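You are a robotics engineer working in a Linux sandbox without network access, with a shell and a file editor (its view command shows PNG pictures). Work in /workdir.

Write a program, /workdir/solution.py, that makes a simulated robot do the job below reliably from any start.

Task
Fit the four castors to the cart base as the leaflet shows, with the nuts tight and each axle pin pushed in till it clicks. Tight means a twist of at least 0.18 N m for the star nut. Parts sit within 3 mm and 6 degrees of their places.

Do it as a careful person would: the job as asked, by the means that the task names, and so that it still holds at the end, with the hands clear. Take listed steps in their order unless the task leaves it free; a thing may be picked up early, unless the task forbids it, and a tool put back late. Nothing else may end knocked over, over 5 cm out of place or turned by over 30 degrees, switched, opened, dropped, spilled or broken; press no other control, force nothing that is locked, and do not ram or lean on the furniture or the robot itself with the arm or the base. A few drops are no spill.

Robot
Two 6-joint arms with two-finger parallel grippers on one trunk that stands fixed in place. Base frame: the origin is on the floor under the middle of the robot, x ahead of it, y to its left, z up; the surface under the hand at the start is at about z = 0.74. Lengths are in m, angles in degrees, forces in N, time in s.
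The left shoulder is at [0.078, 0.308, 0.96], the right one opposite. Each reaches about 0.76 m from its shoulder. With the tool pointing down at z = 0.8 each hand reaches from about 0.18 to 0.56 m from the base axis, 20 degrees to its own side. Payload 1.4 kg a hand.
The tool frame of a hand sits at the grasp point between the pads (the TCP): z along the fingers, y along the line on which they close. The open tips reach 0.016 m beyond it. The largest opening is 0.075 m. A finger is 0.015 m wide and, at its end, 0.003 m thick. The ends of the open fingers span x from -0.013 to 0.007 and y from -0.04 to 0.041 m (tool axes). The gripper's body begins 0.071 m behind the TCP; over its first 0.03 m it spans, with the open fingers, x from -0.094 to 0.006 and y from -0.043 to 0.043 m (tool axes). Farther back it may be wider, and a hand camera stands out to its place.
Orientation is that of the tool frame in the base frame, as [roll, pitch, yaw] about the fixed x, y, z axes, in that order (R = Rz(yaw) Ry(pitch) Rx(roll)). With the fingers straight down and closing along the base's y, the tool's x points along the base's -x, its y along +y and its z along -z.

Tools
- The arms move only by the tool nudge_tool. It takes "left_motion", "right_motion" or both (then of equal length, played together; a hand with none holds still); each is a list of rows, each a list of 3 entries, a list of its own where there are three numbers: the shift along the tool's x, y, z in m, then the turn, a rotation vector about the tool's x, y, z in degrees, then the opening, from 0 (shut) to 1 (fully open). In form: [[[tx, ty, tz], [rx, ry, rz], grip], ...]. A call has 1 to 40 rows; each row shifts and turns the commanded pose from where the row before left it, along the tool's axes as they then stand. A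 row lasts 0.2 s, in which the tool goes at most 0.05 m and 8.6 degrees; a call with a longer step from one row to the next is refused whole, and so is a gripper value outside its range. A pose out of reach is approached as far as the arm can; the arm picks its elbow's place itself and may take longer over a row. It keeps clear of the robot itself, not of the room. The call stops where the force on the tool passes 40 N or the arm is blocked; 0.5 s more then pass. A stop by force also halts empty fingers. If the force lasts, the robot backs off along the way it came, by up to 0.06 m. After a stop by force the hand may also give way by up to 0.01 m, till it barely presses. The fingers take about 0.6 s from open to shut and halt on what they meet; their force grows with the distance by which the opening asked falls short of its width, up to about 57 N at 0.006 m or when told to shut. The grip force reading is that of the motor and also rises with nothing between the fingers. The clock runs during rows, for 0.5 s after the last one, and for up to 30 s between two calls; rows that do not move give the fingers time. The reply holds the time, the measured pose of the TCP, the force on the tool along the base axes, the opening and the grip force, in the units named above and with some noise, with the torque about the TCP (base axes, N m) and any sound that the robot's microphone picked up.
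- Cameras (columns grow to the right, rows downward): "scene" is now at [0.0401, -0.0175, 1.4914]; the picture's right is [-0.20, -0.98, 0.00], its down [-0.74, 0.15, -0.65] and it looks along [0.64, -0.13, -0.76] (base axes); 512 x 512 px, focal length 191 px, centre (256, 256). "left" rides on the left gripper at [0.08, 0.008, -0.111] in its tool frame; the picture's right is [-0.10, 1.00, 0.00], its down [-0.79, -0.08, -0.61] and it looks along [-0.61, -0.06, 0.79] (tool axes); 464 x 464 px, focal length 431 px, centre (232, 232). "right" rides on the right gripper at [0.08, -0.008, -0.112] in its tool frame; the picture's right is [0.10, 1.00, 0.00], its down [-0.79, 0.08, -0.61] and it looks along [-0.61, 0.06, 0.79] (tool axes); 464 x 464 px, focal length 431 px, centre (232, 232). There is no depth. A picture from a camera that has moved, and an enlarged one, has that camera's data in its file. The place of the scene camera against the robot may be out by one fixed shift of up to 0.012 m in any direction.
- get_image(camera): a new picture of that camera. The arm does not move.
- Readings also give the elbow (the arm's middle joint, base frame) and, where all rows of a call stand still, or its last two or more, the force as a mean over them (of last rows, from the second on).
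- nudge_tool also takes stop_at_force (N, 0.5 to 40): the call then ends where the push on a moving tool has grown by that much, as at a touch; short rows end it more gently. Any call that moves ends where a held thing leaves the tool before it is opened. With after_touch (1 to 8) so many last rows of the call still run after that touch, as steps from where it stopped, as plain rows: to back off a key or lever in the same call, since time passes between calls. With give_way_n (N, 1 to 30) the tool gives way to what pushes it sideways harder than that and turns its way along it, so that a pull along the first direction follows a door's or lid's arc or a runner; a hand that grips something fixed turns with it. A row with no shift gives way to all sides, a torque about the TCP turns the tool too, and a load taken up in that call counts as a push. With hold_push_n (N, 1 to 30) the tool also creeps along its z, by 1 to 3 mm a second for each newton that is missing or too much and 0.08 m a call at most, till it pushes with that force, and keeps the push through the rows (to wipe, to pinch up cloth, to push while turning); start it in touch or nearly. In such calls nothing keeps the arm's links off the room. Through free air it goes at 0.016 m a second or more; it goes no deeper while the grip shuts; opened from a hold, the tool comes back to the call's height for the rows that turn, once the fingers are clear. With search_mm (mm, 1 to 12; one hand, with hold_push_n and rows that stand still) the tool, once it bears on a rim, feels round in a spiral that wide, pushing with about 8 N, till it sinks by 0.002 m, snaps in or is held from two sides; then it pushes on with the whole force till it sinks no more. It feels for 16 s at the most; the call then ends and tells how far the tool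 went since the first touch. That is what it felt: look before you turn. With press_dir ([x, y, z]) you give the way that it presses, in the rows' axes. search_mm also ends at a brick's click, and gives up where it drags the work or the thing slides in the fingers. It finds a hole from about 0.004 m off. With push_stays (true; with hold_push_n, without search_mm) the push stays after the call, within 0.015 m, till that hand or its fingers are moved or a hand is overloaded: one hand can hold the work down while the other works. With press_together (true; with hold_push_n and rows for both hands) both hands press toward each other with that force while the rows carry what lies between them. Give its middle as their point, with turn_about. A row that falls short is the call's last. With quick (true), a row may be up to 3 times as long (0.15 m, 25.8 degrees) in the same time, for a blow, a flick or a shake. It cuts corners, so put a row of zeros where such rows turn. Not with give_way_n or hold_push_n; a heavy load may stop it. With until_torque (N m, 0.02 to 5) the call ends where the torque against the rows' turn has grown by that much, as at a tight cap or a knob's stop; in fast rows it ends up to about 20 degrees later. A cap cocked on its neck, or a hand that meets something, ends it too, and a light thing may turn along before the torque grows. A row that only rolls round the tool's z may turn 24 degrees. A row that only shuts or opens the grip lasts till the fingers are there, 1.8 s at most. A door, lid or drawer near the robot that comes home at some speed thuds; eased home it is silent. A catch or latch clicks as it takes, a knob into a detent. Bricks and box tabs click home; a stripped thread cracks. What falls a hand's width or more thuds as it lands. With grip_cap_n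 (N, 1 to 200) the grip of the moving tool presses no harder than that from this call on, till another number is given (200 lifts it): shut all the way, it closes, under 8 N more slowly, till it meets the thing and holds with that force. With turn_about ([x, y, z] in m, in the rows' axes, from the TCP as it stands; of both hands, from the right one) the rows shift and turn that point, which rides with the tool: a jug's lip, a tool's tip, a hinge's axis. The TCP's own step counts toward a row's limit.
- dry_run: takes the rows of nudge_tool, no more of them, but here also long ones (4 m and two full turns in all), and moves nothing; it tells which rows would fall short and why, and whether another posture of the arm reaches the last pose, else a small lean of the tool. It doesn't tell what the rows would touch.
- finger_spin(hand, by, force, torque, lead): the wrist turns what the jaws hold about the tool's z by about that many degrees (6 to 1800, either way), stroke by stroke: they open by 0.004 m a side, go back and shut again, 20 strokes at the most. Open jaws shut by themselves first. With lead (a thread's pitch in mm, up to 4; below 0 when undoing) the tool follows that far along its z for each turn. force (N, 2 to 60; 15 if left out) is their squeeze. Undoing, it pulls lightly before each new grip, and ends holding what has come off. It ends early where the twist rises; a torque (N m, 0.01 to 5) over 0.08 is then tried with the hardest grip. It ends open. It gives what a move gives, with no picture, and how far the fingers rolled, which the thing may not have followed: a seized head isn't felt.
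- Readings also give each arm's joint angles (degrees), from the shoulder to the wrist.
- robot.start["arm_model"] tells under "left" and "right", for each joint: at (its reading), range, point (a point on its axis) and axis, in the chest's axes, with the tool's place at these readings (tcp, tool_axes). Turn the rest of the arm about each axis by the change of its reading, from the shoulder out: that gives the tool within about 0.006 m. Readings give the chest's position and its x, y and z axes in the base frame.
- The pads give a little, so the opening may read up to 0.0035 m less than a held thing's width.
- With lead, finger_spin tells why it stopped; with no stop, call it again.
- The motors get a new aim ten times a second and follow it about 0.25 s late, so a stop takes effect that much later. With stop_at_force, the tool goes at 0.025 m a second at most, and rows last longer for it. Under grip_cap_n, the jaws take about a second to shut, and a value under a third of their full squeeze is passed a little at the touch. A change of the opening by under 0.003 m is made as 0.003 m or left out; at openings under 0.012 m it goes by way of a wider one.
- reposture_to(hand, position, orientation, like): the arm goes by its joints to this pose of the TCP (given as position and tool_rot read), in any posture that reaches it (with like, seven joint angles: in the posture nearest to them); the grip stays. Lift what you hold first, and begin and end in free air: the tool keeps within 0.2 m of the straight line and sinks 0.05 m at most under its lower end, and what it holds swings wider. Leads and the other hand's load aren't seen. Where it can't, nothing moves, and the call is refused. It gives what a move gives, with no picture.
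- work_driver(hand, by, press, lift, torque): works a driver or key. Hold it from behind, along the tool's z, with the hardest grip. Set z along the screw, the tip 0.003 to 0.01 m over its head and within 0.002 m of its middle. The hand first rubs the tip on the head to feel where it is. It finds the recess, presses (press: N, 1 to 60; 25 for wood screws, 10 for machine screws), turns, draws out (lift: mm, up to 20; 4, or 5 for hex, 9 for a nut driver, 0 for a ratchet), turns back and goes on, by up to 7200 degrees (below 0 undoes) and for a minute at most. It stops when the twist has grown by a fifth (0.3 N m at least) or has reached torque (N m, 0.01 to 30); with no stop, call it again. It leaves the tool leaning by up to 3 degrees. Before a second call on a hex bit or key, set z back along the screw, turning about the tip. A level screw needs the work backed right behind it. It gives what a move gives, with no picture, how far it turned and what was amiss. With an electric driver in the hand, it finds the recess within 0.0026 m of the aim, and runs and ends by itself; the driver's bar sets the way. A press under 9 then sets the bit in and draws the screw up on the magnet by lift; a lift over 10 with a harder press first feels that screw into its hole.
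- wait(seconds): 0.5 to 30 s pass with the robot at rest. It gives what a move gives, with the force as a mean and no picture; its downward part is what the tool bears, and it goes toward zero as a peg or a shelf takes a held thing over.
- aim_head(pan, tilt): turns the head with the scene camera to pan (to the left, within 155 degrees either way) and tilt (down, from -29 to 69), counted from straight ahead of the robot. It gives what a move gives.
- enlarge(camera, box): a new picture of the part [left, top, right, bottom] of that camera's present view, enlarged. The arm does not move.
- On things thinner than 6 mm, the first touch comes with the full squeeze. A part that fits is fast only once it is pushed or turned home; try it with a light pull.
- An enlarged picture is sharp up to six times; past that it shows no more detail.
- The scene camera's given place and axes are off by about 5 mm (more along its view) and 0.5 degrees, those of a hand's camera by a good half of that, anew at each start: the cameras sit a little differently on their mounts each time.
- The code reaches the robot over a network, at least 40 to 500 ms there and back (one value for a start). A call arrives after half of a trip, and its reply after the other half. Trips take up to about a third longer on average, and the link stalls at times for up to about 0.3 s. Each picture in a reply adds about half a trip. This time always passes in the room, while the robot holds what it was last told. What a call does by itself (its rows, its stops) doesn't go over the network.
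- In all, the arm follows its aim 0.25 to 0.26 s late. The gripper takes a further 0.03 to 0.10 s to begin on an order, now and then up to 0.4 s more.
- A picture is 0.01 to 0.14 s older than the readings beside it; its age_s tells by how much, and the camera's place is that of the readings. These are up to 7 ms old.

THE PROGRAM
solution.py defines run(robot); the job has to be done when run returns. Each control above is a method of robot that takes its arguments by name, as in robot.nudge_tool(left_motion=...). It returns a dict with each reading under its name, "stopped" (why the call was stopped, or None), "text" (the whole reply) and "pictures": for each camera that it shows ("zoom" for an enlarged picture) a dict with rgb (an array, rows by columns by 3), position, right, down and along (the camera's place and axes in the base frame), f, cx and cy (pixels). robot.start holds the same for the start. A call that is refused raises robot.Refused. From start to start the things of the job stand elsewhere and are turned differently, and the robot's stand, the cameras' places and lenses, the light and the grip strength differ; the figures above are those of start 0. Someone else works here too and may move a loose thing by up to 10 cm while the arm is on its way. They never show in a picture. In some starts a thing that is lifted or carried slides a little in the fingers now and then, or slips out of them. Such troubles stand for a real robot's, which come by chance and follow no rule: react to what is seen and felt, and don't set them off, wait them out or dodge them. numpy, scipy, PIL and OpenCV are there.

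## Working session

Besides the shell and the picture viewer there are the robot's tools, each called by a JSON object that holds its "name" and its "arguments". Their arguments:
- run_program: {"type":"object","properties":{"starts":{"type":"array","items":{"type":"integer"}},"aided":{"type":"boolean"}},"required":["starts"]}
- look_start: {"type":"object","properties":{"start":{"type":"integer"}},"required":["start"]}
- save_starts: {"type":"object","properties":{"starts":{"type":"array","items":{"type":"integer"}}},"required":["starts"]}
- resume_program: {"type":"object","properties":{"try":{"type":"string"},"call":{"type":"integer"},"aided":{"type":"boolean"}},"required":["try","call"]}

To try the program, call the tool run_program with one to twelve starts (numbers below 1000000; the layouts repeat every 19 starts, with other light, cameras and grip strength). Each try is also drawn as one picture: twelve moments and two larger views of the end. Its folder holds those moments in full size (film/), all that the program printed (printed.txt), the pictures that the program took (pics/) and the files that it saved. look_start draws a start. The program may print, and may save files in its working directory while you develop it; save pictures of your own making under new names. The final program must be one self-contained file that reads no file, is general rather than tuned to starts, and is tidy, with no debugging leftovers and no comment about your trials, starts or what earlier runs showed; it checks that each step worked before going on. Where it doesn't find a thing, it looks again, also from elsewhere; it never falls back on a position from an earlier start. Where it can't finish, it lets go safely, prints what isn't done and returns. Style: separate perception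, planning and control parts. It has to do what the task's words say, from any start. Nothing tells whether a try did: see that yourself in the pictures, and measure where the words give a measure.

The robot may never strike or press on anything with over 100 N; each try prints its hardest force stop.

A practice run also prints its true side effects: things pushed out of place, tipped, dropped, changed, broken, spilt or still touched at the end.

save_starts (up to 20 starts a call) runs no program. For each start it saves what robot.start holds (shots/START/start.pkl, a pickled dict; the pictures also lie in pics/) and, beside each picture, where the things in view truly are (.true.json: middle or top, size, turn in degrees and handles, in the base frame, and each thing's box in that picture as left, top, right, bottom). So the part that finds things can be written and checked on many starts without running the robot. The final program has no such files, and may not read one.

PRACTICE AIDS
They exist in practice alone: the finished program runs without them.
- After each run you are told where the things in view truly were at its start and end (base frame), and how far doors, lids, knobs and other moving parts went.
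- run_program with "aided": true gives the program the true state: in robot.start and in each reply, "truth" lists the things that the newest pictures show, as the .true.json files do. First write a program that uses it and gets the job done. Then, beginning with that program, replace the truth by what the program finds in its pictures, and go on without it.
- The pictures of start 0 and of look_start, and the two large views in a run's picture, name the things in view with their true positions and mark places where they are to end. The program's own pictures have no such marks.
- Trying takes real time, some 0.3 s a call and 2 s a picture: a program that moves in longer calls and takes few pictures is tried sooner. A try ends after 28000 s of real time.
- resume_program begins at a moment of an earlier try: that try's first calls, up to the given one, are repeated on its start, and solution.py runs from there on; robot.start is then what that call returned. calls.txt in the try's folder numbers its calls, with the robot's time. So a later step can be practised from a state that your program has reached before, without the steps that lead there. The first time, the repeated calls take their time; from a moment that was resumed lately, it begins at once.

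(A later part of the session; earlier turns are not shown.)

```bash
cd /workdir; cat src/p6_arm.py; cat dev/main.py dev/rec.py dev/dbg.py
```

```text
# ---------------------------------------------------------------- control: one arm

def drive(motions, **options):
    """Plays the rows of one arm, or of both together; tells whether all of them ran."""
    robot, count = next((arm.robot, len(rows)) for arm, rows in motions.items())
    for first in range(0, count, 40):
        reply = robot.nudge_tool(**{arm.hand + "_motion": rows[first:first + 40] for arm, rows in motions.items()}, **options)
        stopped = reply["stopped"] or "now the measured" in reply["text"] or "out of reach" in reply["text"]
        for arm in motions:
            arm.note(reply)
            arm.aim = arm.read if stopped else arm.aim
        HEARD(reply)
        if stopped:
            return False
    return True


class Arm:
    """Moves a tool to true poses, making up for the joints' offsets and friction."""
    FULL_GAP = .075
    STRIDE, TWIST = .035, 7.5 * DEG                    # the most that one row moves
    STIFFNESS = np.array([80, 80, 80, 14, 10, 10])     # of the joints, in N m a radian

    def __init__(self, robot, hand, tool):
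        self.robot, self.hand, self.tool, self.chain = robot, hand, tool, tool.chain
        self.note(robot.start)
        self.aim, self.opening = self.read, min(self.gap, self.FULL_GAP)
        self.grip, self.parked = None, False

    def note(self, reply):
        self.read, self.gap = read_pose(reply, self.hand), reply[self.hand + "_finger_gap"]
        self.twist, self.text = reply[self.hand + "_wrist_torque"][2], reply["text"]
        self.tool.q = self.chain.inverse(self.read)

    def joints(self, T):
        """The readings at which the tool is truly at T, or as near as the joints allow."""
        return np.clip(self.chain.inverse(T, 9 * DEG) - self.tool.offset, self.chain.LOW + DEG, self.chain.HIGH - DEG)

    def rows(self, poses, openings=None):
        self.parked, rows = False, []
        for T, opening in zip(poses, [self.opening] * len(poses) if openings is None else openings):
            step = inv(self.aim) @ T
            rows.append([step[:3, 3].tolist(), (log_rot(step[:3, :3]) / DEG).tolist(), float(opening / self.FULL_GAP)])
            self.aim, self.opening = T, opening
        return rows

    def play(self, poses, openings=None, **options):
        """Commands a pose for each row; tells whether all rows ran."""
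        return drive({self: self.rows(poses, openings)}, **options)

    def paced(self, start, joints, stride):
        """Evenly timed poses along a path of joint angles."""
        joints = np.r_[start[None], np.reshape(joints, (-1, 6))]
        poses = self.chain.forward(joints)
        steps = np.array([difference(a, b) for a, b in zip(poses[1:], poses)])
        time = np.r_[0, np.cumsum(np.maximum(np.linalg.norm(steps[:, :3], axis=1) / stride,
                                             np.linalg.norm(steps[:, 3:], axis=1) / self.TWIST) + 1e-9)]
        ticks = np.linspace(0, time[-1], int(time[-1]) + 2)[1:]
        return list(self.chain.forward(np.array([np.interp(ticks, time, column) for column in joints.T]).T))

    def follow(self, *stretches, stride=STRIDE, **options):
        """Goes along each run of true poses in turn, pausing for a row between them."""
        rows, at = [], self.chain.inverse(self.aim)
        for poses in stretches:
            joints = self.joints(poses)
            rows += rows[-1:] + self.paced(at, joints, stride)
            at = joints[-1]
        return self.play(rows, **options)

    def slide(self, T, stride=STRIDE):
        """Goes straight to a pose near by."""
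        return self.follow(line(self.tool.T, T), stride=stride)

    def set_gap(self, gap, rows=4):
        return self.play([self.aim] * rows, [min(gap, self.FULL_GAP)] * rows)

    def nudge(self, change):
        """Changes the commanded joint angles by a little."""
        aim = self.chain.inverse(self.aim)
        return self.play(self.paced(aim, aim + change, .008))

    def short_of(self, goal, direction):
        return (self.tool.T[:3, 3] - goal[:3, 3]) @ direction

    def home_in(self, goal):
        for _ in range(4):
            if np.linalg.norm(difference(self.tool.T, goal) / spread(2, 3)) > 1:
                self.nudge(.8 * (self.joints(goal) - self.tool.q))

    def swing(self, poses, pause=0, stride=STRIDE, **options):
        """Goes along true poses, the first of which is where the tool is meant to be now, keeping the command's lead."""
        joints, aim = self.joints(poses), self.chain.inverse(self.aim)
        rows = self.paced(aim, joints[1:] + aim - joints[0], stride)
        return self.play(rows + rows[-1:] * pause, **options)

    def glide(self, goal, direction, start, end, step=4 * MM, lag=5 * MM):
        """Closes in on a goal along a line, from one distance to another, in short steps that each correct the last.

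        Every joint keeps moving one way, so its friction stays the same. It ends early where the tool is
        held back by the lag. Gives the distance that is left."""
        distances = np.linspace(start, end, max(1, round(abs(start - end) / step)) + 1)
        wanted = self.joints(backed(goal, distances[:, None], direction))
        stuck, held_back = np.zeros(6), max(0, self.short_of(goal, direction) - start)
        for k in range(1, len(distances)):
            before = self.tool.q
            error, ahead = wanted[k - 1] - before, wanted[k] - wanted[k - 1]
            still = np.abs(ahead) < .08 * DEG
            ran = self.nudge(ahead + np.where(still, .7, max(.35, .8 / k)) * error + stuck * still * np.sign(error) * .08 * DEG)
            error = wanted[k] - self.tool.q
            stuck = (np.abs(self.tool.q - before) < .07 * DEG) & (np.abs(error) > .08 * DEG)
            left = self.short_of(goal, direction)
            DEBUG("  glide %.1f left %.1f" % (distances[k] / MM, left / MM), difference(self.tool.T, backed(goal, left, direction)) / spread(1, 1))
            if not ran or left - distances[k] > lag + held_back:
                break
        return self.short_of(goal, direction)

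    def feed(self, goal, direction, enough, feel=(), lag=4 * MM):
        """Feeds a held part on to a goal, with the command about the lag ahead of it at the most.

        Where the part is held back it is steered to each of the sideways offsets in turn; with none it is not steered
        at all. Ends with the push taken off."""
        across = np.linalg.svd(direction[None])[2][1:]
        asked, offsets, aside = self.short_of(goal, direction), iter(feel), np.zeros(2)
        for _ in range(len(feel) + 30):
            left = self.short_of(goal, direction)
            step = np.clip(min(asked, left + 2 * MM) - (left - lag), 0, 3 * MM)
            if left < enough and (left - asked > lag / 2 or left < -2 * MM):
                break
            held_back = step < MM
            aside, lag = (next(offsets, None), lag + .4 * MM) if held_back else (.7 * aside, lag)
            if aside is None:
                break
            level = backed(shift(*aside @ across) @ goal, left, direction)
            here, ahead = self.joints(np.array([level, backed(level, -step, direction)]))
            asked = min(asked, left + 2 * MM) - step
            if not self.nudge(bool(feel) * (.9 if held_back else .4) * (here - self.tool.q) + ahead - here):
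                return
            DEBUG("  feed %.1f left %.1f" % (asked / MM, self.short_of(goal, direction) / MM), aside / MM, difference(self.tool.T, backed(goal, self.short_of(goal, direction), direction)) / spread(1, 1))
        here, back = self.joints(np.array([self.tool.T, backed(self.tool.T, self.short_of(goal, direction) - asked, direction)]))
        self.nudge(back - here)

    def push(self, goal, direction, enough, lag=24 * MM):
        """Pushes a held part straight on to a goal, with the command the lag ahead of it at the most.

        Where the part is held back, the command leads in each joint by as much as that joint gives, so that the
        push stays straight. Ends with the push taken off."""
        def command(distance):
            return lead + self.joints(backed(goal, distance, direction)) - self.chain.inverse(self.aim)

        left = asked = self.short_of(goal, direction)
        lead = self.chain.inverse(self.aim) - .7 * self.tool.q - .3 * self.joints(backed(goal, left, direction))
        while left > enough and left - asked < lag - MM and asked > -lag:
            asked = max(min(asked, left) - 4 * MM, left - lag)
            torques = direction @ self.chain.jacobian(self.tool.q)[:3]
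            give = torques / self.STIFFNESS / (torques ** 2 / self.STIFFNESS).sum()
            straight = max(asked, left - 4 * MM)
            if not self.nudge(command(straight) + (asked - straight) * give):
                return
            left = self.short_of(goal, direction)
            DEBUG("  push %.1f left %.1f" % (asked / MM, left / MM), difference(self.tool.T, backed(goal, left, direction)) / spread(1, 1))
        self.nudge(command(left))
import traceback
TARGET=[];FAR=globals().get('FAR')
if FAR:
    pick0=Planner.pick
    Planner.pick=lambda s,part,site: pick0(s,part,site) if not TARGET or part is TARGET[0] else None
def WANTED(job,site):
    ok=site.kind in KINDS and (SITES is None or (int(site.T[0,3]>job.world.base.T[0,3]),int(site.T[1,3]>job.world.base.T[1,3])) in SITES)
    if ok and FAR:
        c=[p for p in job.world.loose() if p.kind==site.kind]
        TARGET[:]=[max(c,key=lambda p:p.T[0,3])] if c and site.kind in FAR else []
        if TARGET: job.chosen=TARGET[0]
    if ok: DEBUG('=====',site.kind,site.corner,site.T[:2,3]);CHECKPOINT(job)
    return ok
def CHECKPOINT(job):
    r=job.world.robot;job.world.robot=None
    for a in job.arms.values(): a.robot=None
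    try: open('state_%04d.pkl'%r.n,'wb').write(dumps(job))
    except Exception as e: DEBUG('nocheck',e)
    job.world.robot=r
    for a in job.arms.values(): a.robot=r
import io,types
class PK(pickle.Pickler):
    def persistent_id(s,o):
        if isinstance(o,type) and globals().get(o.__name__) is o and o.__module__==Job.__module__: return ('c',o.__name__)
        if isinstance(o,Shape):
            for k,v in SHAPES.items():
                if v is o: return ('s',k)
            return ('f',int(np.sign(o.centre[1])))
class UP_(pickle.Unpickler):
    def persistent_load(s,p): return globals()[p[1]] if p[0]=='c' else SHAPES[p[1]] if p[0]=='s' else finger_shape(p[1])
def dumps(o):
    if o.world.wide is not None: o.world.wide.maps={};o.world.wide.rgb=None;o.world.wide.slopes=None
    o.world.preview.rgb=None
    f=io.BytesIO();PK(f).dump(o);return f.getvalue()
def restore(path,robot):
    job=UP_(open(path,'rb')).load();job.world.robot=robot
    for a in job.arms.values(): a.robot=robot
    return job
def SUMMARY(job):
    return ' '.join(k+':'+''.join('+' if s.done else '-' for s in job.order(k)) for k in STEPS)
def run(robot):
    robot=Rec(robot);LOG[:]=[open('log.txt','w'),robot];fails=[]
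    try:
        if STATE:
            robot.n=int(STATE[-8:-4]);job=restore(STATE,robot)
        else:
            job=Job(robot);job.persist(job.bring_base,tries=6)
        dead=set()
        for kind in STEPS:
            todo=[s for s in job.order(kind) if not s.done and s.corner not in dead]
            for site in todo:
                if not WANTED(job,site): continue
                n0=robot.n
                def step(site):
                    if robot.n>n0+420: raise SystemError('site cap')
                    return job.advance(site)
                try: job.persist(step,site)
                except Trouble as t:
                    DEBUG('FAILED',t);fails.append('%s@%d %s'%(kind,robot.n,t))
                    if kind in('pad','fork','wheel'): dead.add(site.corner)
                    if any(job.world.held(h) for h in HANDS) or len(fails)>3: raise
            if todo and kind in KINDS: job.survey()
        CHECKPOINT(job)
        for a in job.arms.values(): job.park(a)
    except Exception:
        DEBUG(traceback.format_exc());print(traceback.format_exc()[-200:])
    print(SUMMARY(job),fails,robot.n,'calls %.0f s'%(time.time()-robot.t0))


# ---- development only
import pickle, time, sys
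np.set_printoptions(precision=2, suppress=True, linewidth=200)
CAP=[2700,7500]
class Rec:
    def __init__(s, robot):
        s._r = robot; s.start = robot.start; s.Refused = robot.Refused
        s.f = open('calls.pkl', 'wb'); s.n = 0; s.t0 = time.time()
        s._put('start', {}, robot.start)
    def _put(s, name, kw, r):
        r = dict(r)
        if r.get('pictures'):
            r['pictures'] = {k: dict(v, rgb=cv2.imencode('.png', np.ascontiguousarray(v['rgb']))[1].tobytes()) for k, v in r['pictures'].items()}
        pickle.dump((name, kw, r, time.time() - s.t0), s.f); s.f.flush()
    def __getattr__(s, name):
        fn = getattr(s._r, name)
        def call(**kw):
            if s.n > CAP[0] or time.time() - s.t0 > CAP[1]: raise SystemError('cap')
            r = fn(**kw); s.n += 1; TRUTH['t'] = r.get('truth') or TRUTH.get('t'); s._put(name, kw, r); return r
        return call


# ---- development only
import os
LOG=[None]
def DEBUG(*a):
    if LOG[0] is None: print(*a)
    else: print('[%d]'%LOG[1].n,*a,file=LOG[0],flush=True)
def SHOW(W,view,scores,blockers,focus):
    DEBUG('look',' '.join('%s%s:%.2f'%(t.kind,'*'*(t is focus),s) for t,s in scores.items()))
    if LOG[0] is None: return
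    found=Fit(view,[b for b in blockers if b.kind not in('cradle','rest') and not b.lost],blockers).edges()
    im=cv2.resize(np.clip(view.rgb*1.4,0,255).astype(np.uint8),None,fx=1.5,fy=1.5,interpolation=cv2.INTER_CUBIC)[:560]
    for t,e in found.items():
        for u,v in (e[:,3:5]*1.5).astype(int): im[max(0,v-1):v+1,max(0,u-1):u+1]=(255,0,255) if t is focus or t.parent in W.tools.values() else (0,255,255)
    os.makedirs('fits',exist_ok=True);cv2.imwrite('fits/%04d.jpg'%LOG[1].n,im[...,::-1],[1,88])

def HEARD(r):
    t=[l for l in r['text'].split('\n') if not l.startswith(('time:','left_','right_','chest','head pan','left joints','right joints','stops so far'))]
    if t or r['stopped']: DEBUG('HEARD',r['stopped'],t)

TRUTH={}
TNAMES=dict(base='cart base',pad='bumper pad',fork='castor fork',wheel='castor wheel',pin='axle pin',nut='star nut')
def TRUE(part,site):
    "true middle of the part from the true middle of what carries its site, less the believed one (base axes, mm)"
    tr=TRUTH.get('t')
    if not tr: return ''
    def err(t):
        c=[x for x in tr if x['name']==TNAMES[t.kind]]
        if not c: return np.full(3,np.nan)
        e=[np.array(x['centre'])-t.middle for x in c];return min(e,key=np.linalg.norm)
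    return 'true-belief %s'%np.round((err(part)-err(site.parent))/MM,1)
```

```bash
cd /workdir; cat src/p7_job.py
```

```text
# ---------------------------------------------------------------- control: the job

def feeling(*radii):
    """Sideways offsets with which a part that is held back feels for its place."""
    return [np.zeros(2)] * 3 + [spot[:2] * MM for radius in radii for spot in lathe([(radius, 0)], sides=6)]


FEELS = dict(pad=feeling(1.5, 3), fork=feeling(1.5, 3), nut=feeling(.8, 1.5), wheel=feeling(1.5))
ENOUGH = dict(pad=1.5 * MM, fork=1.5 * MM, nut=2 * MM, wheel=1.5 * MM, pin=7 * MM)   # how near counts as gone in
PIN_AIMS = np.array([0, -1.2, 1.2, 0, -2.4, 2.4]) * MM   # a pin is not steered, but offered at these heights in turn
THREAD_PITCH = 1 * MM
PIN_HOME_GAP = (PIN_HEAD + CHEEK + CATCH) * MM


class Job:
    def __init__(self, robot):
        self.world = World(robot, {hand: Chain(robot.start, hand) for hand in HANDS})
        self.planner = Planner(self.world)
        self.arms = {hand: Arm(robot, hand, self.world.tools[hand]) for hand in HANDS}
        self.chosen = None

    # -- getting about

    def look(self, arm, sought=None):
        hidden = sought in self.world.loose() and not self.world.sees(arm.hand, arm.tool.T, sought)
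        return self.world.look(arm.hand, arm.gap, None if hidden else sought)

    def watch(self, arm, thing):
        """Looks at a thing that has to be there for the work to go on."""
        self.look(arm, thing)
        if thing and thing.lost:
            raise Trouble("the %s is no longer where it was" % thing.kind)

    def travel(self, arm, goal, gap=None):
        """Takes the tool to a pose over everything in the way, with the other arm drawn back."""
        for other in self.arms.values():
            if other is not arm:
                self.park(other)
        self.carry(arm, goal, gap)

    def carry(self, arm, goal, gap=None):
        start = arm.tool.T
        way = self.planner.way(arm.hand, goal, max(arm.gap, gap or 0))
        if way[0, 2, 3] > start[2, 3] + 5 * MM and not arm.follow(line(start, way[0])):
            raise Trouble("the hand was stopped as it rose")
        arm.opening = arm.opening if gap is None else gap
        if not arm.follow(way, line(way[-1], goal), stride=.025 if self.world.held(arm.hand) else arm.STRIDE):
            raise Trouble("the hand was stopped on its way")

    def park(self, arm):
        if arm.parked:
            return
        azimuth = (40 if arm.hand == "left" else -35) * DEG
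        goal = pose(hanging(azimuth), np.r_[arm.chain.root[:2] + .14 * np.array([np.cos(azimuth), np.sin(azimuth)]), .94])
        if self.world.board.lost:
            arm.follow(arm.chain.between(arm.tool.T, goal, np.linspace(0, 1, 21)))
        else:
            self.carry(arm, goal)
        arm.parked = True

    def survey(self):
        for arm in self.arms.values():
            self.park(arm)
        scores = self.world.survey()
        DEBUG("survey", " ".join("%s:%.2f" % (t.kind, s) for t, s in scores.items()), "lost", [p.kind for p in self.world.parts if p.lost])
        return scores

    def visit(self, point, part=None):
        """Takes a hand camera to where it sees a place well; gives the arm."""
        hand, goal = self.planner.vantage(point, part)
        self.travel(self.arms[hand], goal, .07)
        return self.arms[hand]

    def sight(self, part):
        self.watch(self.visit(part.middle, part), part)
        part.sighted = True

    def hunt(self, part):
        """Looks for a lost part with the hand cameras, beginning where it was last."""
        last = part.middle if part.parent else self.world.board.middle
        places = sorted(self.world.grid((-.12, .13), np.arange(-.5, .51, .2)), key=lambda p: np.linalg.norm(p - last))
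        for point in [last] + places:
            if self.look(self.visit(point), part)[part]:
                return
        raise Trouble("a %s is nowhere to be seen" % part.kind)

    def close_in(self, arm, goal, direction, end=0., sought=None):
        """Runs up along a line to a distance from a goal, which is measured anew on the way."""
        if not arm.slide(backed(goal(), end + RUN_UP, direction), .015):
            raise Trouble("the hand was stopped as it came near")
        arm.glide(goal(), direction, end + RUN_UP, end + RUN_UP / 2)
        self.watch(arm, sought)
        return arm.glide(goal(), direction, end + RUN_UP / 2, end)

    def hover(self, arm, part, local, gap, height):
        """Brings open fingers over a place on a loose part; tells whether they are there and the part is where it was."""
        before = part.T
        over = backed(before @ local, height)
        if not part.sighted and not self.world.sees(arm.hand, over, part):
            return self.sight(part)
        self.travel(arm, over, gap)
        self.watch(arm, part)
        DEBUG("hover change", difference(nearest_like(part.kind, part.T, before), before) / spread(1, 1))
        return alike(part.kind, part.T, before)

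    def withdraw(self, arm, gap):
        arm.set_gap(gap)
        arm.slide(backed(arm.tool.T, .045))

    # -- bringing things within reach

    def rake(self, part, gap, hand, behind, way):
        """Draws a part nearer over the board with the tips of the open fingers."""
        arm, local, planned = self.arms[hand], inv(part.T) @ behind, part.T
        if not self.hover(arm, part, local, gap, .05):
            return

        def goal():
            return shift(*part.T[:3, 3] - planned[:3, 3]) @ behind

        self.close_in(arm, goal, UP, sought=part)
        length, outward = min(np.linalg.norm(way), .11), -way / np.linalg.norm(way)
        short = arm.glide(backed(goal(), -length, outward), outward, length, 0, .01, .015)
        self.world.lay(part, backed(part.T, min(0, short + 6 * MM - length), outward), 8, 10)
        clear = backed(arm.tool.T, 6 * MM, outward)
        arm.follow(line(arm.tool.T, clear), line(clear, backed(clear, .06, UP)))
        self.look(arm, part)

    def pull_base(self, goal):
        """Takes the base by its two near pegs and slides it to a pose."""
        base, grips = self.world.base, self.planner.base_handles()
        arms = {self.arms[hand]: grip for hand, grip in grips.items()}
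        for arm, grip in arms.items():
            self.carry(arm, backed(base.T @ grip.T, .07), .035)
            self.watch(arm, self.world.base)
        for arm, grip in arms.items():
            self.close_in(arm, lambda: base.T @ grip.T, UP, sought=base)
        drive({arm: arm.rows([arm.aim] * 5, [0] * 5) for arm in arms})
        DEBUG("base gaps", [arm.gap / MM for arm in arms])
        if all(arm.gap > 2 * MM for arm in arms):
            held = {arm: inv(base.T) @ arm.tool.T for arm in arms}
            for T in list(line(base.T, goal)) + [goal] * 2:
                aims = {arm: arm.chain.inverse(arm.aim) + .7 * (arm.joints(T @ held[arm]) - arm.tool.q) for arm in arms}
                if not drive({arm: arm.rows(line(arm.aim, arm.chain.forward(aims[arm]))[1::2]) for arm in arms}):
                    break
            drive({arm: arm.rows(line(arm.aim, arm.read)[1::2]) for arm in arms})
            seen = [arm.tool.T @ inv(held[arm]) @ grip.T for arm, grip in arms.items()]
            was = [base.T @ grip.T for grip in arms.values()]
            R = turn("z", heading(seen[0][:3, 3] - seen[1][:3, 3]) - heading(was[0][:3, 3] - was[1][:3, 3]))
            move = (np.mean(seen, 0)[:3, 3] - R @ np.mean(was, 0)[:3, 3]) * (1, 1, 0)
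            self.world.lay(base, pose(R, move) @ base.T, 4, 2)
        drive({arm: arm.rows([arm.aim] * 3, [.035] * 3) for arm in arms})
        for arm in arms:
            arm.slide(backed(arm.tool.T, .06, UP))
        for arm in arms:
            self.watch(arm, self.world.base)
        DEBUG("dragged", difference(base.T, goal) / spread(1, 1))

    def bring_base(self):
        """Pulls the base to where the hands reach all of its corners; tells whether it is there already."""
        base, planner = self.world.base, self.planner
        if base.lost:
            self.survey()
        goal = planner.base_goal()
        DEBUG("base", base.T[:2, 3], planner.base_cost(base.T), "goal", goal[:2, 3], planner.base_cost(goal))
        if planner.base_cost(base.T) < planner.base_cost(goal) + 1.5:
            return True
        self.pull_base(goal)

    # -- taking and leaving parts

    def fetch(self, site):
        """Takes up a part for a site, or does something that brings one within reach."""
        world, planner = self.world, self.planner
        lost = [p for p in world.parts if p.kind == site.kind and p.lost]
        if lost:
            self.survey()
        parts = sorted((p for p in world.loose() if p.kind == site.kind), key=lambda p: (p is not self.chosen, p.T[0, 3]))
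        if self.chosen in lost and self.chosen.lost or not parts:
            self.chosen, part = None, self.chosen if self.chosen in lost else lost[0]
            return self.hunt(part)
        for part in parts:
            pick = planner.pick(part, site)
            if pick:
                self.chosen = part
                return self.take(part, pick)
        for part in parts:
            self.chosen, gap = part, dict(pad=40, nut=12).get(part.kind, 20) * MM
            if not part.sighted:
                return self.sight(part)
            sweep = planner.sweep(part, gap)
            pick = None if sweep and part.kind == "pad" and world.is_level(part, part.T) else planner.grab(part)
            if pick:
                return self.take(part, pick)
            if sweep:
                return self.rake(part, gap, *sweep)
            blocker = planner.blocker(part)
            if blocker:
                return self.take(*blocker)
        self.survey()
        raise Trouble("no %s can be got at" % site.kind)

    def take(self, part, pick):
        arm, grip, planned = self.arms[pick.hand], pick.grip, part.T
        if not self.hover(arm, part, pick.before, grip.opening, .055):
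            return

        def found():
            return nearest_like(part.kind, part.T, planned)

        short = self.close_in(arm, lambda: found() @ pick.before, way_out(found() @ pick.before), sought=part)
        if short < 6 * MM:
            arm.set_gap(0, 5)
        DEBUG("gripped", part.kind, "gap %.1f short %.1f" % (arm.gap / MM, short / MM))
        tool, gripped = arm.tool.T, grip.holds(arm.gap)
        slack = (inv(tool) @ found() @ pick.before)[:3, 3] * (1, 0, 1)
        arm.grip = grip.closed(arm.gap)
        if not (gripped and arm.slide(backed(tool, .045), .012) and arm.tool.T[2, 3] > tool[2, 3] + 8 * MM):
            self.withdraw(arm, grip.opening)
            self.planner.failures[part, grip.key] += 1
            part.loosen(spread((4, 4, 0), (0, 0, 8)))
            part.sighted = False
            raise Trouble("the fingers did not get hold of the %s" % part.kind)
        part.put(arm.tool.T @ shift(*slack) @ inv(pick.after) @ inv(found()) @ part.T, arm.tool, spread((1.2, .4, 1.2), (2, 4, 2)))
        part.score = SURE

    def check_hold(self, arm, part):
        if not arm.grip.holds(arm.gap):
            self.world.lose(part)
            arm.set_gap(arm.grip.opening)
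            raise Trouble("the %s slipped out" % part.kind)

    def deliver(self, arm, part, site):
        """Takes a held part to the site, or to a place on its way there or out of the way."""
        self.check_hold(arm, part)
        seen = self.look(arm)[part] > CLEAR[part.kind]
        DEBUG("held", part.kind, "%.2f" % part.score, "gap %.1f" % (arm.gap / MM), "vs grip", difference(nearest_like(part.kind, part.local, inv(arm.grip.T)), inv(arm.grip.T)) / spread(1, 1))
        drop = seen and part.kind == site.kind and self.planner.drop(part, site, arm.hand, arm.grip, True)
        if drop and drop.final:
            if self.enter(arm, part, site, drop):
                return self.release(arm, part, site)
            drop = self.planner.drop(part, site, arm.hand, arm.grip, False)
        self.put_down(arm, part, drop or self.planner.unload(part, arm.hand, arm.grip))

    def put_down(self, arm, part, drop):
        world = self.world
        place, planned = inv(world.board.T) @ drop.goal, part.local

        def goal():
            return drop.tool_pose(part, world.board.T @ place)

        self.travel(arm, backed(goal(), RUN_UP + 5 * MM, UP))
        self.check_hold(arm, part)
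        self.look(arm)
        if not alike(part.kind, part.local, planned):
            return
        arm.glide(goal(), UP, RUN_UP, 2 * MM)
        arm.feed(goal(), UP, .03, lag=3 * MM)
        self.check_hold(arm, part)
        T = part.T
        arm.set_gap(arm.grip.opening)
        world.lay(part, world.lying(part.kind, nearest_like(part.kind, drop.goal, T)[:3, :3], apply(T, part.shape.centre)))
        arm.slide(backed(arm.tool.T, .045))
        self.look(arm, part)

    # -- fitting parts

    def enter(self, arm, part, site, drop):
        """Brings a held part to its site and into it; tells whether it went in."""
        gate, direction, sideways = GATES[part.kind] + 2 * MM, way_in(site), part.kind == "pin"
        aim, planned, start = 0, part.local, gate + RUN_UP + 10 * MM * sideways

        def goal():
            return backed(drop.tool_pose(part, release_pose(site)), aim, UP)

        def inspect(sought=None):
            self.check_hold(arm, part)
            self.look(arm, sought)
            return (part.T[:3, 3] - release_pose(site)[:3, 3]) @ direction

        self.travel(arm, backed(backed(goal(), start, direction), 15 * MM, UP))
        for aim in PIN_AIMS if sideways else (0, 0, 0):
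            self.check_hold(arm, part)
            self.watch(arm, self.world.base)
            if not alike(part.kind, part.local, planned):
                break
            if sideways:
                arm.slide(backed(goal(), start, direction), .015)
            self.close_in(arm, goal, direction, gate)
            inspect()
            DEBUG("gate", part.kind, "aim %.1f" % (aim / MM), site.misfit(part.T)[0] / MM, "%.1f" % (site.misfit(part.T)[1] / DEG), TRUE(part, site))
            for _ in range(1 if sideways else 2):
                if sideways:
                    arm.push(goal(), direction, 2 * MM)
                    self.world.base.loosen(spread((4, 1, 0), (0, 0, 1.5)))
                else:
                    arm.feed(goal(), direction, ENOUGH[part.kind], FEELS[part.kind])
                left = inspect(self.world.base if sideways else None)
                DEBUG("entered", part.kind, "left %.1f" % (left / MM), site.misfit(part.T)[0] / MM, "%.1f" % (site.misfit(part.T)[1] / DEG), TRUE(part, site))
                if left < ENOUGH[part.kind] and not self.world.base.lost:
                    return True
            back = backed(arm.tool.T, start - left, direction)
            arm.swing(np.r_[arm.tool.T[None], line(arm.tool.T, back)], stride=.012)
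            arm.slide(backed(back, 15 * MM, UP))
        self.check_hold(arm, part)
        return False

    def release(self, arm, part, site):
        """Lets go of a part that has gone in, and sees that it stays there."""
        T = part.T
        arm.set_gap(arm.grip.opening)
        site.part = part.put(T if part.kind == "pin" else nearest_like(part.kind, release_pose(site), T), site.parent, spread(1.2, 2))
        arm.slide(backed(arm.tool.T, .045))
        score, (offset, angle) = self.look(arm).get(part), site.misfit(part.T)
        DEBUG("placed", part.kind, score, offset / MM, "%.1f" % (angle / DEG))
        site.done = part.kind in ("pad", "fork", "wheel")
        if site.done and score is not None and (score < CLEAR[part.kind] or np.linalg.norm(offset) > 2.8 * MM or angle > 4 * DEG):
            self.undo(site, score > CLEAR[part.kind])

    def undo(self, site, seen):
        """Takes note that a part is not in its place after all."""
        self.chosen, site.part, site.done = site.part, None, False
        self.world.lay(self.chosen, self.chosen.T).loosen(spread(1, 2))
        self.chosen.lost = not seen
        raise Trouble("the %s does not sit in its place" % site.kind)

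    def tighten(self, site):
        """Runs a nut down its stud, stroke by stroke, and tightens it."""
        nut, (hand, grip, first, last) = site.part, self.planner.arc(site)
        arm, height = self.arms[hand], site.misfit(nut.T)[0][2]

        def at(angle, drop=0.):
            return backed(site.T @ pose(turn("z", angle)) @ grip.T, height - np.asarray(drop)[..., None], UP)

        def turned():
            return np.pi / 2 - wrap(heading((grip.T @ inv(at(first)) @ arm.tool.T @ inv(grip.T))[:3, 0]) + np.pi / 2)

        def measure():
            nut.put(backed(nearest_like("nut", site.T, nut.T), height, UP), self.world.base, 0)
            if self.look(arm, nut)[nut] < CLEAR["nut"]:
                self.withdraw(arm, grip.opening)
                if self.look(arm, nut)[nut] < CLEAR["nut"]:
                    self.undo(site, False)
                raise Trouble("the nut was not in sight")
            DEBUG("nut height %.1f seen" % (height / MM), site.misfit(nut.T)[0] / MM)
            return np.clip(site.misfit(nut.T)[0][2], 0, NUT_PROUD)

        self.travel(arm, backed(at(first), .045), grip.opening)
        self.watch(arm, self.world.base)
        height = measure()
        self.close_in(arm, lambda: at(first), way_out(at(first)))
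        angles, lead = np.linspace(first, last, 13), (first - last) / (2 * np.pi) * THREAD_PITCH
        for stroke in range(int(2 * NUT_PROUD / lead)):
            if stroke % 3 == 2:
                height = (height + measure()) / 2
            arm.home_in(at(first))
            arm.set_gap(0, 3)
            press = 4 * MM * (height > NUT_PROUD - MM)
            DEBUG("stroke", stroke, "gap %.1f" % (arm.gap / MM), difference(arm.tool.T, at(first)) / spread(1, 1))
            drops = np.minimum(np.linspace(0, 4, 13), 1) * press + np.linspace(0, lead, 13)
            free = arm.swing(at(angles, drops), until_torque=.3)
            DEBUG("  end", free, "turned %.0f" % (turned() / DEG), "twist", arm.twist, "u6 %.2f" % ((arm.chain.inverse(arm.aim) - arm.tool.q)[5] / DEG), difference(arm.tool.T, at(first - turned(), lead)) / spread(1, 1))
            height = max(0, height - turned() / (2 * np.pi) * THREAD_PITCH)
            if not free and self.wrench(arm, at, first - turned()):
                self.withdraw(arm, grip.opening)
                site.done = measure() < 1.5 * MM
                return
            arm.set_gap(grip.opening, 3)
            arm.swing(at(np.linspace(last if free else first - turned(), first, 13), np.linspace(press * free, 0, 13)))
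        self.withdraw(arm, grip.opening)
        raise Trouble("the nut does not get tight")

    @staticmethod
    def wrench(arm, at, angle):
        """Turns a nut that has come to its seat a little further; tells whether it then takes enough twist."""
        twists, step = [], 3 * DEG
        for k in range(7):
            arm.swing(at(angle - step * np.array([k, k + 1])), pause=2)
            twists.append(arm.twist)
            DEBUG("  wrench", arm.twist, "u", (arm.chain.inverse(arm.aim) - arm.tool.q) / DEG)
            if k > 2 and np.mean(twists[-2:]) > .42:
                break
        arm.play([arm.read] * 2)
        return np.mean(twists[-2:]) > .3

    def squeeze(self, site):
        """Presses a pin home between the fingers, against the catch on the far cheek."""
        fork, pin = site.parent, site.part
        hand, grip = self.planner.choose(fork, SQUEEZES)
        arm, proud = self.arms[hand], np.clip(-site.misfit(pin.T)[0][0], 0, PIN_PROUD + 6 * MM)

        def goal():
            return fork.T @ shift(y=(proud - PIN_PROUD) / 2) @ grip.T

        self.travel(arm, backed(goal(), .045), grip.opening)
        self.watch(arm, self.world.base)
        self.close_in(arm, goal, way_out(goal()))
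        home = arm.chain.forward(arm.chain.inverse(arm.aim) + arm.joints(fork.T @ shift(y=-PIN_PROUD / 2) @ grip.T) - arm.tool.q)
        arm.play([arm.aim] * 3 + list(line(arm.aim, home)[1::2]) + [home] * 4, np.array([64, 58, 55, 52, 49, 46, 43, 30, 0, 0, 0]) * MM)
        gap, clicked = arm.gap, "snap" in arm.text
        DEBUG("squeezed gap %.1f" % (gap / MM), clicked)
        self.withdraw(arm, 66 * MM)
        if gap < PIN_HOME_GAP - 6 * MM and not clicked:
            if self.look(arm).get(pin, 0) < CLEAR["pin"]:
                self.undo(site, False)
            raise Trouble("the fingers missed the pin")
        pin.put(backed(nearest_like("pin", site.T, pin.T), max(0, gap - PIN_HOME_GAP), way_in(site)), fork, spread(.5, 1))
        site.done = clicked or gap < PIN_HOME_GAP + .5 * MM

    # -- the whole

    def advance(self, site):
        """Does the next thing that a site needs; tells whether it is done."""
        world = self.world
        holding = [(arm, world.held(hand)) for hand, arm in self.arms.items() if world.held(hand)]
        if world.base.lost:
            self.survey()
        elif holding:
            self.deliver(*holding[0], site)
        elif site.part is None:
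            self.fetch(site)
        else:
            (self.tighten if site.kind == "nut" else self.squeeze)(site)
        return site.done

    @staticmethod
    def persist(step, *args, tries=36, troubles=9):
        """Repeats a step until it tells that it is done."""
        reason = "it took too many goes"
        for _ in range(tries):
            try:
                if step(*args):
                    return
            except Trouble as trouble:
                DEBUG("TROUBLE", trouble)
                reason, troubles = trouble, troubles - 1
                if not troubles:
                    break
        raise Trouble(reason)

    def order(self, kind):
        """The sites of one step, the far ones first."""
        middle = self.world.base.T[0, 3]
        return sorted((s for s in self.world.sites if s.kind == kind), key=lambda s: (s.T[0, 3] < middle, s.T[1, 3]))

    def assemble(self):
        self.persist(self.bring_base, tries=6)
        for kind in STEPS:
            for site in self.order(kind):
                self.persist(self.advance, site)
            self.survey()
```

```bash
cd /workdir; cat dev/lg.sh; W=150 dev/lg.sh 021_start106 1097 1244 a | grep -v "^\[[0-9]*\] look" | head -130
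```

```text
#!/bin/bash
# lg.sh RUN FROM TO [all] : log lines, without glide/feed unless all
awk -v a=$2 -v b=$3 '{n=substr($1,2)+0} n>=a && n<=b' /workdir/runs/$1/log.txt | if [ -z "$4" ]; then grep -vE "glide|feed|stops so far"; else grep -v "stops so far"; fi | python3 -c "
import sys,re
for l in sys.stdin:
    l=l.rstrip()
    if ' look ' in l or ' survey ' in l:
        w=l.split();k=[x for x in w[2:] if '*' in x or x.startswith('base') or not ':' in x];o=[float(x.split(':')[1]) for x in w[2:] if ':' in x and x not in k]
        l=' '.join(w[:2]+k)+(' (%d others %.2f..%.2f)'%(len(o),min(o),max(o)) if o else '')
    l=re.sub(r' +',' ',l).replace('[ ','[').replace(' ]',']');l=re.sub(r'(\.\d\d)\d+',r'\1',l)
    print(l[:${W:-150}])
"
[1097] gate wheel aim 0.0 [-0.51 0.74 36.23] 0.1 true-belief [0.8 -0.6 -0.2]
[1098] feed 33.2 left 34.9 [0. 0.] [-0.12 0.69 0. 0.35 -0.13 0.11]
[1099] feed 30.9 left 34.7 [0. 0.] [0.38 0.5 0. 0.24 -0.21 -0.03]
[1100] feed 30.7 left 35.3 [0. 0.] [0.38 0.59 0. 0.31 -0.33 0.01]
[1101] feed 30.7 left 39.5 [0. 0.] [0.21 -0.19 0. 0.15 -0.2 0.13]
[1102] feed 30.7 left 39.1 [0. 0.] [-0.09 0.22 0. 0.06 -0.18 0.09]
[1103] feed 30.7 left 39.3 [1.5 0.] [-0.29 0.62 0. 0.06 -0.18 0.19]
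[1104] feed 30.7 left 42.5 [0.75 1.3] [0.73 1.86 0. 0.08 -0.07 -0.21]
[1105] feed 30.7 left 34.3 [-0.75 1.3] [-1.09 0.34 0. -0.31 0.32 -0.2]
[1106] feed 27.9 left 30.1 [-0.52 0.91] [-1.2 -0.18 0. -0.33 0.22 0.]
[1107] feed 24.9 left 29.3 [-0.37 0.64] [-1.01 -0.28 0. -0.33 0.22 -0.1]
[1108] feed 22.9 left 25.0 [-0.26 0.45] [-0.94 -0.51 0. -0.17 0.08 -0.12]
[1109] feed 19.9 left 23.1 [-0.18 0.31] [-1.26 -0.72 0. -0.17 0.09 -0.22]
[1110] feed 16.9 left 20.3 [-0.13 0.22] [-0.66 -0.44 0. -0.01 -0.05 -0.05]
[1111] feed 13.9 left 19.2 [-0.09 0.15] [-0.77 -0.44 0. -0.01 -0.05 -0.05]
[1112] feed 12.8 left 18.3 [-0.06 0.11] [-0.47 -0.65 0. -0.01 -0.06 -0.05]
[1113] feed 11.9 left 18.5 [-1.5 0.] [-0.27 -0.85 0. -0.01 -0.05 -0.15]
[1114] feed 11.7 left 18.2 [-0.75 -1.3] [0.03 -1.05 0. -0.01 -0.05 -0.15]
[1115] feed 11.0 left 22.7 [0.75 -1.3] [1.55 1.27 0. 0.33 -0.23 0.01]
[1117] entered wheel left 30.6 [1.81 -0.04 30.61] 0.3 true-belief [1. 0.1 -0.6]
[1118] feed 27.6 left 30.7 [0. 0.] [0.6 1.9 0. 0.36 -0.23 0.25]
[1119] feed 26.7 left 30.3 [0. 0.] [0.53 1.1 0. 0.09 -0.18 0.43]
[1120] feed 25.9 left 30.1 [0. 0.] [0.73 0.7 0. 0.09 -0.18 0.33]
[1121] feed 25.3 left 28.7 [0. 0.] [-0.57 -0.08 0. -0.21 0.2 0.08]
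[1122] feed 23.5 left 26.5 [0. 0.] [-0.6 -0.11 0. -0.05 0.07 -0.04]
[1123] feed 21.3 left 25.7 [0. 0.] [-0.59 -0.2 0. -0.12 0.18 0.02]
[1124] feed 20.5 left 25.5 [1.5 0.] [-1. 0.3 0. -0.12 0.18 0.02]
[1125] feed 19.9 left 26.2 [0.75 1.3] [0.28 1.69 0. 0.16 -0.28 0.07]
[1126] feed 19.9 left 17.4 [-0.75 1.3] [-0.73 -0.54 0. -0.05 0.07 -0.04]
[1127] feed 16.4 left 15.7 [-0.52 0.91] [-1.45 0.16 0. -0.05 0.07 0.06]
[1128] feed 13.4 left 15.6 [-0.37 0.64] [-0.74 -0.74 0. -0.05 0.07 -0.04]
[1129] feed 10.4 left 15.5 [-0.26 0.45] [-0.45 -0.65 0. 0.02 -0.05 -0.11]
[1130] feed 9.1 left 12.9 [-0.18 0.31] [-0.76 -0.65 0. -0.07 -0.03 -0.15]
[1131] feed 6.5 left 12.9 [-0.13 0.22] [-0.76 -0.35 0. 0.02 -0.05 -0.11]
[1132] feed 6.5 left 12.5 [-1.5 0.] [-0.06 -0.86 0. 0.11 -0.07 -0.07]
[1133] feed 5.7 left 12.1 [-0.75 -1.3] [0.15 -1.05 0. 0.02 -0.05 -0.11]
[1134] feed 4.9 left 9.8 [0.75 -1.3] [0.76 -0.44 0. -0.05 0.07 -0.14]
[1135] feed 2.2 left 7.8 [0.53 -0.91] [0.85 -0.25 0. -0.05 0.07 -0.14]
[1136] feed 0.2 left 7.0 [0.37 -0.64] [0.75 0.46 0. -0.05 0.07 -0.14]
[1138] entered wheel left 9.2 [0.42 -0.59 9.16] 0.1 true-belief [0.4 -0.5 -0.2]
[1143] glide 59.7 left 54.8 [-1.03 -1.26 0. -0.6 0.58 0.34]
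[1144] glide 55.3 left 55.4 [-0.17 0.01 0. -0.22 0.1 0.22]
[1145] glide 51.0 left 52.6 [0.3 0.59 0. -0.06 -0.03 0.2]
[1147] glide 46.7 left 45.5 [-0.72 -0.37 0. -0.24 0.02 0.16]
[1148] glide 42.3 left 41.0 [-0.46 -0.59 0. -0.02 0.19 -0.16]
[1149] glide 38.0 left 39.2 [-0.89 1.3 0. 0.03 -0.03 -0.02]
[1150] gate wheel aim 0.0 [0.26 0.2 39.78] 0.2 true-belief [0.3 -0.3 -0.8]
[1151] feed 36.8 left 40.2 [0. 0.] [0.57 1.15 0. 0.27 -0.2 -0.16]
[1152] feed 36.2 left 36.2 [0. 0.] [0.19 -1.46 0. -0.03 0.16 -0.11]
[1153] feed 33.2 left 36.3 [0. 0.] [-0.64 0.63 0. 0.11 -0.07 0.06]
[1154] feed 31.9 left 36.4 [0. 0.] [0.77 0.23 0. 0.18 -0.19 -0.]
[1155] feed 31.9 left 36.3 [0. 0.] [0.47 0.53 0. 0.18 -0.19 -0.]
[1156] feed 31.5 left 34.3 [0. 0.] [-1.04 0.03 0. -0.05 0.06 -0.01]
[1157] feed 29.1 left 34.1 [0. 0.] [-0.53 -0.47 0. -0.05 0.06 -0.01]
[1158] feed 28.9 left 35.8 [1.5 0.] [0.56 0.43 0. 0.18 -0.19 -0.]
[1159] feed 28.9 left 34.8 [0.75 1.3] [-0.35 1.13 0. 0.09 -0.17 0.06]
[1160] feed 28.8 left 34.9 [-0.75 1.3] [-1.53 0.04 0. -0.12 0.18 0.05]
[1161] feed 28.5 left 34.8 [-1.5 0.] [-0.02 -0.87 0. -0.05 0.06 -0.01]
[1162] feed 28.0 left 34.5 [-0.75 -1.3] [0.48 -1.37 0. -0.05 0.06 -0.11]
[1163] feed 27.3 left 38.7 [0.75 -1.3] [2.17 1.54 0. 0.41 -0.44 0.01]
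[1165] entered wheel left 48.1 [1.84 -1.86 48.08] 0.4 true-belief [0.2 0.1 -0.1]
[1166] feed 45.0 left 45.4 [0. 0.] [2.24 1.65 0. 0.35 -0.37 0.06]
[1167] feed 42.0 left 35.8 [0. 0.] [-1.17 0.04 0. -0.28 0.27 0.06]
[1168] feed 34.8 left 35.9 [0. 0.] [-0.26 -0.56 0. -0.28 0.27 -0.04]
[1169] feed 31.9 left 37.0 [0. 0.] [1.42 0.23 0. 0.09 -0.22 -0.06]
[1170] feed 31.9 left 31.2 [0. 0.] [-0.59 -0.38 0. -0.21 0.15 -0.01]
[1171] feed 28.9 left 30.2 [0. 0.] [-0.61 0.41 0. -0.14 0.04 0.03]
[1172] feed 25.9 left 28.0 [0. 0.] [-0.31 0.1 0. -0.05 0.02 0.07]
[1173] feed 23.6 left 25.5 [0. 0.] [-0.63 -0.11 0. -0.05 0.02 0.07]
[1174] feed 21.1 left 25.8 [0. 0.] [-0.23 0.39 0. 0.02 -0.1 0.01]
[1175] feed 21.1 left 25.9 [0. 0.] [0.77 0.09 0. 0.09 -0.21 -0.06]
[1176] feed 21.1 left 21.5 [0. 0.] [-0.64 -0.72 0. -0.14 0.04 -0.07]
[1177] feed 18.1 left 21.2 [0. 0.] [0.16 -0.52 0. 0.04 0. -0.09]
[1178] feed 16.0 left 21.4 [0. 0.] [0.06 -0.32 0. 0.04 -0. 0.01]
[1179] feed 16.0 left 21.7 [1.5 0.] [-0.05 0.98 0. 0.11 -0.12 0.04]
[1180] feed 16.0 left 22.0 [0.75 1.3] [0.15 1.27 0. 0.19 -0.23 0.08]
[1181] feed 16.0 left 19.7 [-0.75 1.3] [-1.14 -0.12 0. -0.12 0.14 0.03]
[1182] feed 13.3 left 19.6 [-0.52 0.91] [-0.84 -0.42 0. -0.12 0.13 0.03]
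[1183] feed 13.2 left 17.2 [-1.5 0.] [-0.65 -0.74 0. -0.03 0.12 -0.03]
[1184] feed 10.4 left 15.5 [-1.05 0.] [-0.45 -1.04 0. -0.03 0.12 -0.03]
[1185] feed 8.7 left 14.0 [-0.73 0.] [-0.97 -0.55 0. -0.05 0.02 -0.03]
[1186] feed 7.2 left 14.2 [-0.51 0.] [0.04 -1.34 0. -0.05 0.02 -0.13]
[1187] feed 7.2 left 13.2 [-0.75 -1.3] [0.45 -1.74 0. -0.03 0.12 -0.13]
[1188] feed 6.0 left 12.6 [-0.53 -0.91] [0.35 -0.94 0. -0.03 0.12 -0.13]
[1189] feed 5.4 left 12.6 [0.75 -1.3] [0.73 0.65 0. 0.08 -0.32 0.14]
[1191] entered wheel left 14.0 [0.22 -0.06 13.98] 0.3 true-belief [1. -0.3 0.]
[1196] glide 59.7 left 55.5 [-0.82 -1.18 0. -0.56 0.41 0.28]
[1197] glide 55.3 left 53.0 [-0.04 -0.8 0. -0.39 0.28 0.25]
[1198] glide 51.0 left 48.7 [-0.82 -0.24 0. -0.04 0.13 -0.1]
[1200] glide 46.7 left 50.9 [0.4 0.87 0. 0.14 -0.09 -0.09]
[1201] glide 42.3 left 49.3 [1.58 2.05 0. 0.46 -0.36 -0.14]
[1202] gate wheel aim 0.0 [1.79 -1.47 49.36] 0.4 true-belief [0.6 0.1 -0.4]
[1203] feed 46.3 left 40.9 [0. 0.] [-1.28 0.62 0. -0.07 0.11 0.24]
[1204] feed 39.9 left 41.8 [0. 0.] [0.52 0.22 0. 0.16 -0.14 0.05]
[1205] feed 37.8 left 42.0 [0. 0.] [0.31 1.12 0. 0.14 -0.23 0.05]
[1206] feed 37.8 left 41.3 [0. 0.] [0.61 0.31 0. 0.14 -0.23 0.05]
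[1207] feed 36.9 left 42.7 [0. 0.] [0.23 -0.28 0. 0.09 -0.02 0.01]
[1208] feed 36.9 left 42.3 [0. 0.] [0.13 -0.27 0. -0. 0. -0.02]
[1209] feed 36.9 left 43.5 [1.5 0.] [0.12 0.93 0. 0.16 -0.13 0.05]
[1210] feed 36.9 left 44.0 [0.75 1.3] [-0.29 1.33 0. 0.16 -0.13 0.05]
[1211] feed 36.9 left 39.0 [-0.75 1.3] [-2.27 -0.77 0. -0.4 0.39 0.09]
[1212] feed 33.9 left 38.8 [-0.52 0.91] [-2.18 -0.78 0. -0.31 0.37 0.13]
[1213] feed 32.4 left 33.8 [-0.37 0.64] [-0.62 -1.21 0. 0.02 0.1 -0.22]
[1214] feed 29.4 left 33.7 [-0.26 0.45] [-0.72 -1.01 0. 0.02 0.1 -0.22]
[1215] feed 27.3 left 33.9 [-0.18 0.31] [-1.33 -0.01 0. -0. 0.01 -0.12]
[1216] feed 27.3 left 33.8 [-1.5 0.] [0.08 -1.51 0. -0. 0.01 -0.32]
[1217] feed 27.0 left 33.9 [-0.75 -1.3] [0.08 -0.61 0. 0.07 -0.11 -0.09]
[1218] feed 26.7 left 35.7 [0.75 -1.3] [2.18 1.8 0. 0.37 -0.48 -0.04]
[1220] entered wheel left 41.7 [1.91 -1.81 41.69] 0.2 true-belief [0.3 0. 0.3]
[1221] feed 38.7 left 42.7 [0. 0.] [2.01 1.54 0. 0.26 -0.2 0.2]
[1222] feed 38.7 left 33.3 [0. 0.] [-1.21 0.03 0. -0.38 0.34 0.2]
[1223] feed 32.3 left 33.4 [0. 0.] [-1.31 0.22 0. -0.29 0.33 0.23]
[1224] feed 29.3 left 33.5 [0. 0.] [-0.1 -0.07 0. -0.29 0.33 0.13]
[1225] feed 29.1 left 26.4 [0. 0.] [-0.85 -0.51 0. -0.15 0.1 0.11]
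[1226] feed 25.4 left 26.3 [0. 0.] [-0.45 -0.11 0. -0.06 0.08 0.15]
[1227] feed 22.4 left 22.0 [0. 0.] [-0.97 -0.43 0. -0.06 0.08 0.15]
[1228] feed 19.4 left 22.7 [0. 0.] [0.83 -0.23 0. 0.17 -0.17 0.06]
[1229] feed 17.9 left 23.0 [0. 0.] [0.62 0.46 0. 0.24 -0.29 0.1]
[1230] feed 17.9 left 22.7 [0. 0.] [-0.89 0.18 0. -0.1 -0.11 -0.06]
[1231] feed 17.5 left 25.0 [1.5 0.] [1.25 1.4 0. 0.12 0.04 0.02]
[1232] feed 17.5 left 21.1 [0.75 1.3] [-0.67 0.58 0. -0.04 0.18 0.05]
[1233] feed 15.1 left 18.2 [0.53 0.91] [-1.58 0.37 0. -0.11 0.3 0.11]
[1234] feed 12.2 left 16.3 [0.37 0.64] [-1.1 0.96 0. 0.03 0.06 0.18]
[1235] feed 10.3 left 15.7 [0.26 0.45] [-0.61 0.86 0. 0.12 0.05 -0.18]
[1236] feed 9.7 left 9.2 [-0.75 1.3] [-1.33 -0.17 0. 0.03 0.07 -0.22]
[1237] feed 6.7 left 6.7 [-0.52 0.91] [-1.04 -0.58 0. 0.12 0.05 -0.18]
[1238] feed 3.7 left 5.8 [-0.37 0.64] [-1.15 -0.58 0. 0.12 0.05 -0.28]
[1239] feed 0.7 left 7.0 [-0.26 0.45] [-1.13 0.43 0. -0.01 -0.13 0.08]
[1240] feed 0.6 left 6.6 [-1.5 0.] [0.19 -1.57 0. -0.1 -0.12 -0.06]
[1241] feed -0.2 left 6.6 [-0.75 -1.3] [0.5 -1.37 0. -0.1 -0.12 0.04]
```

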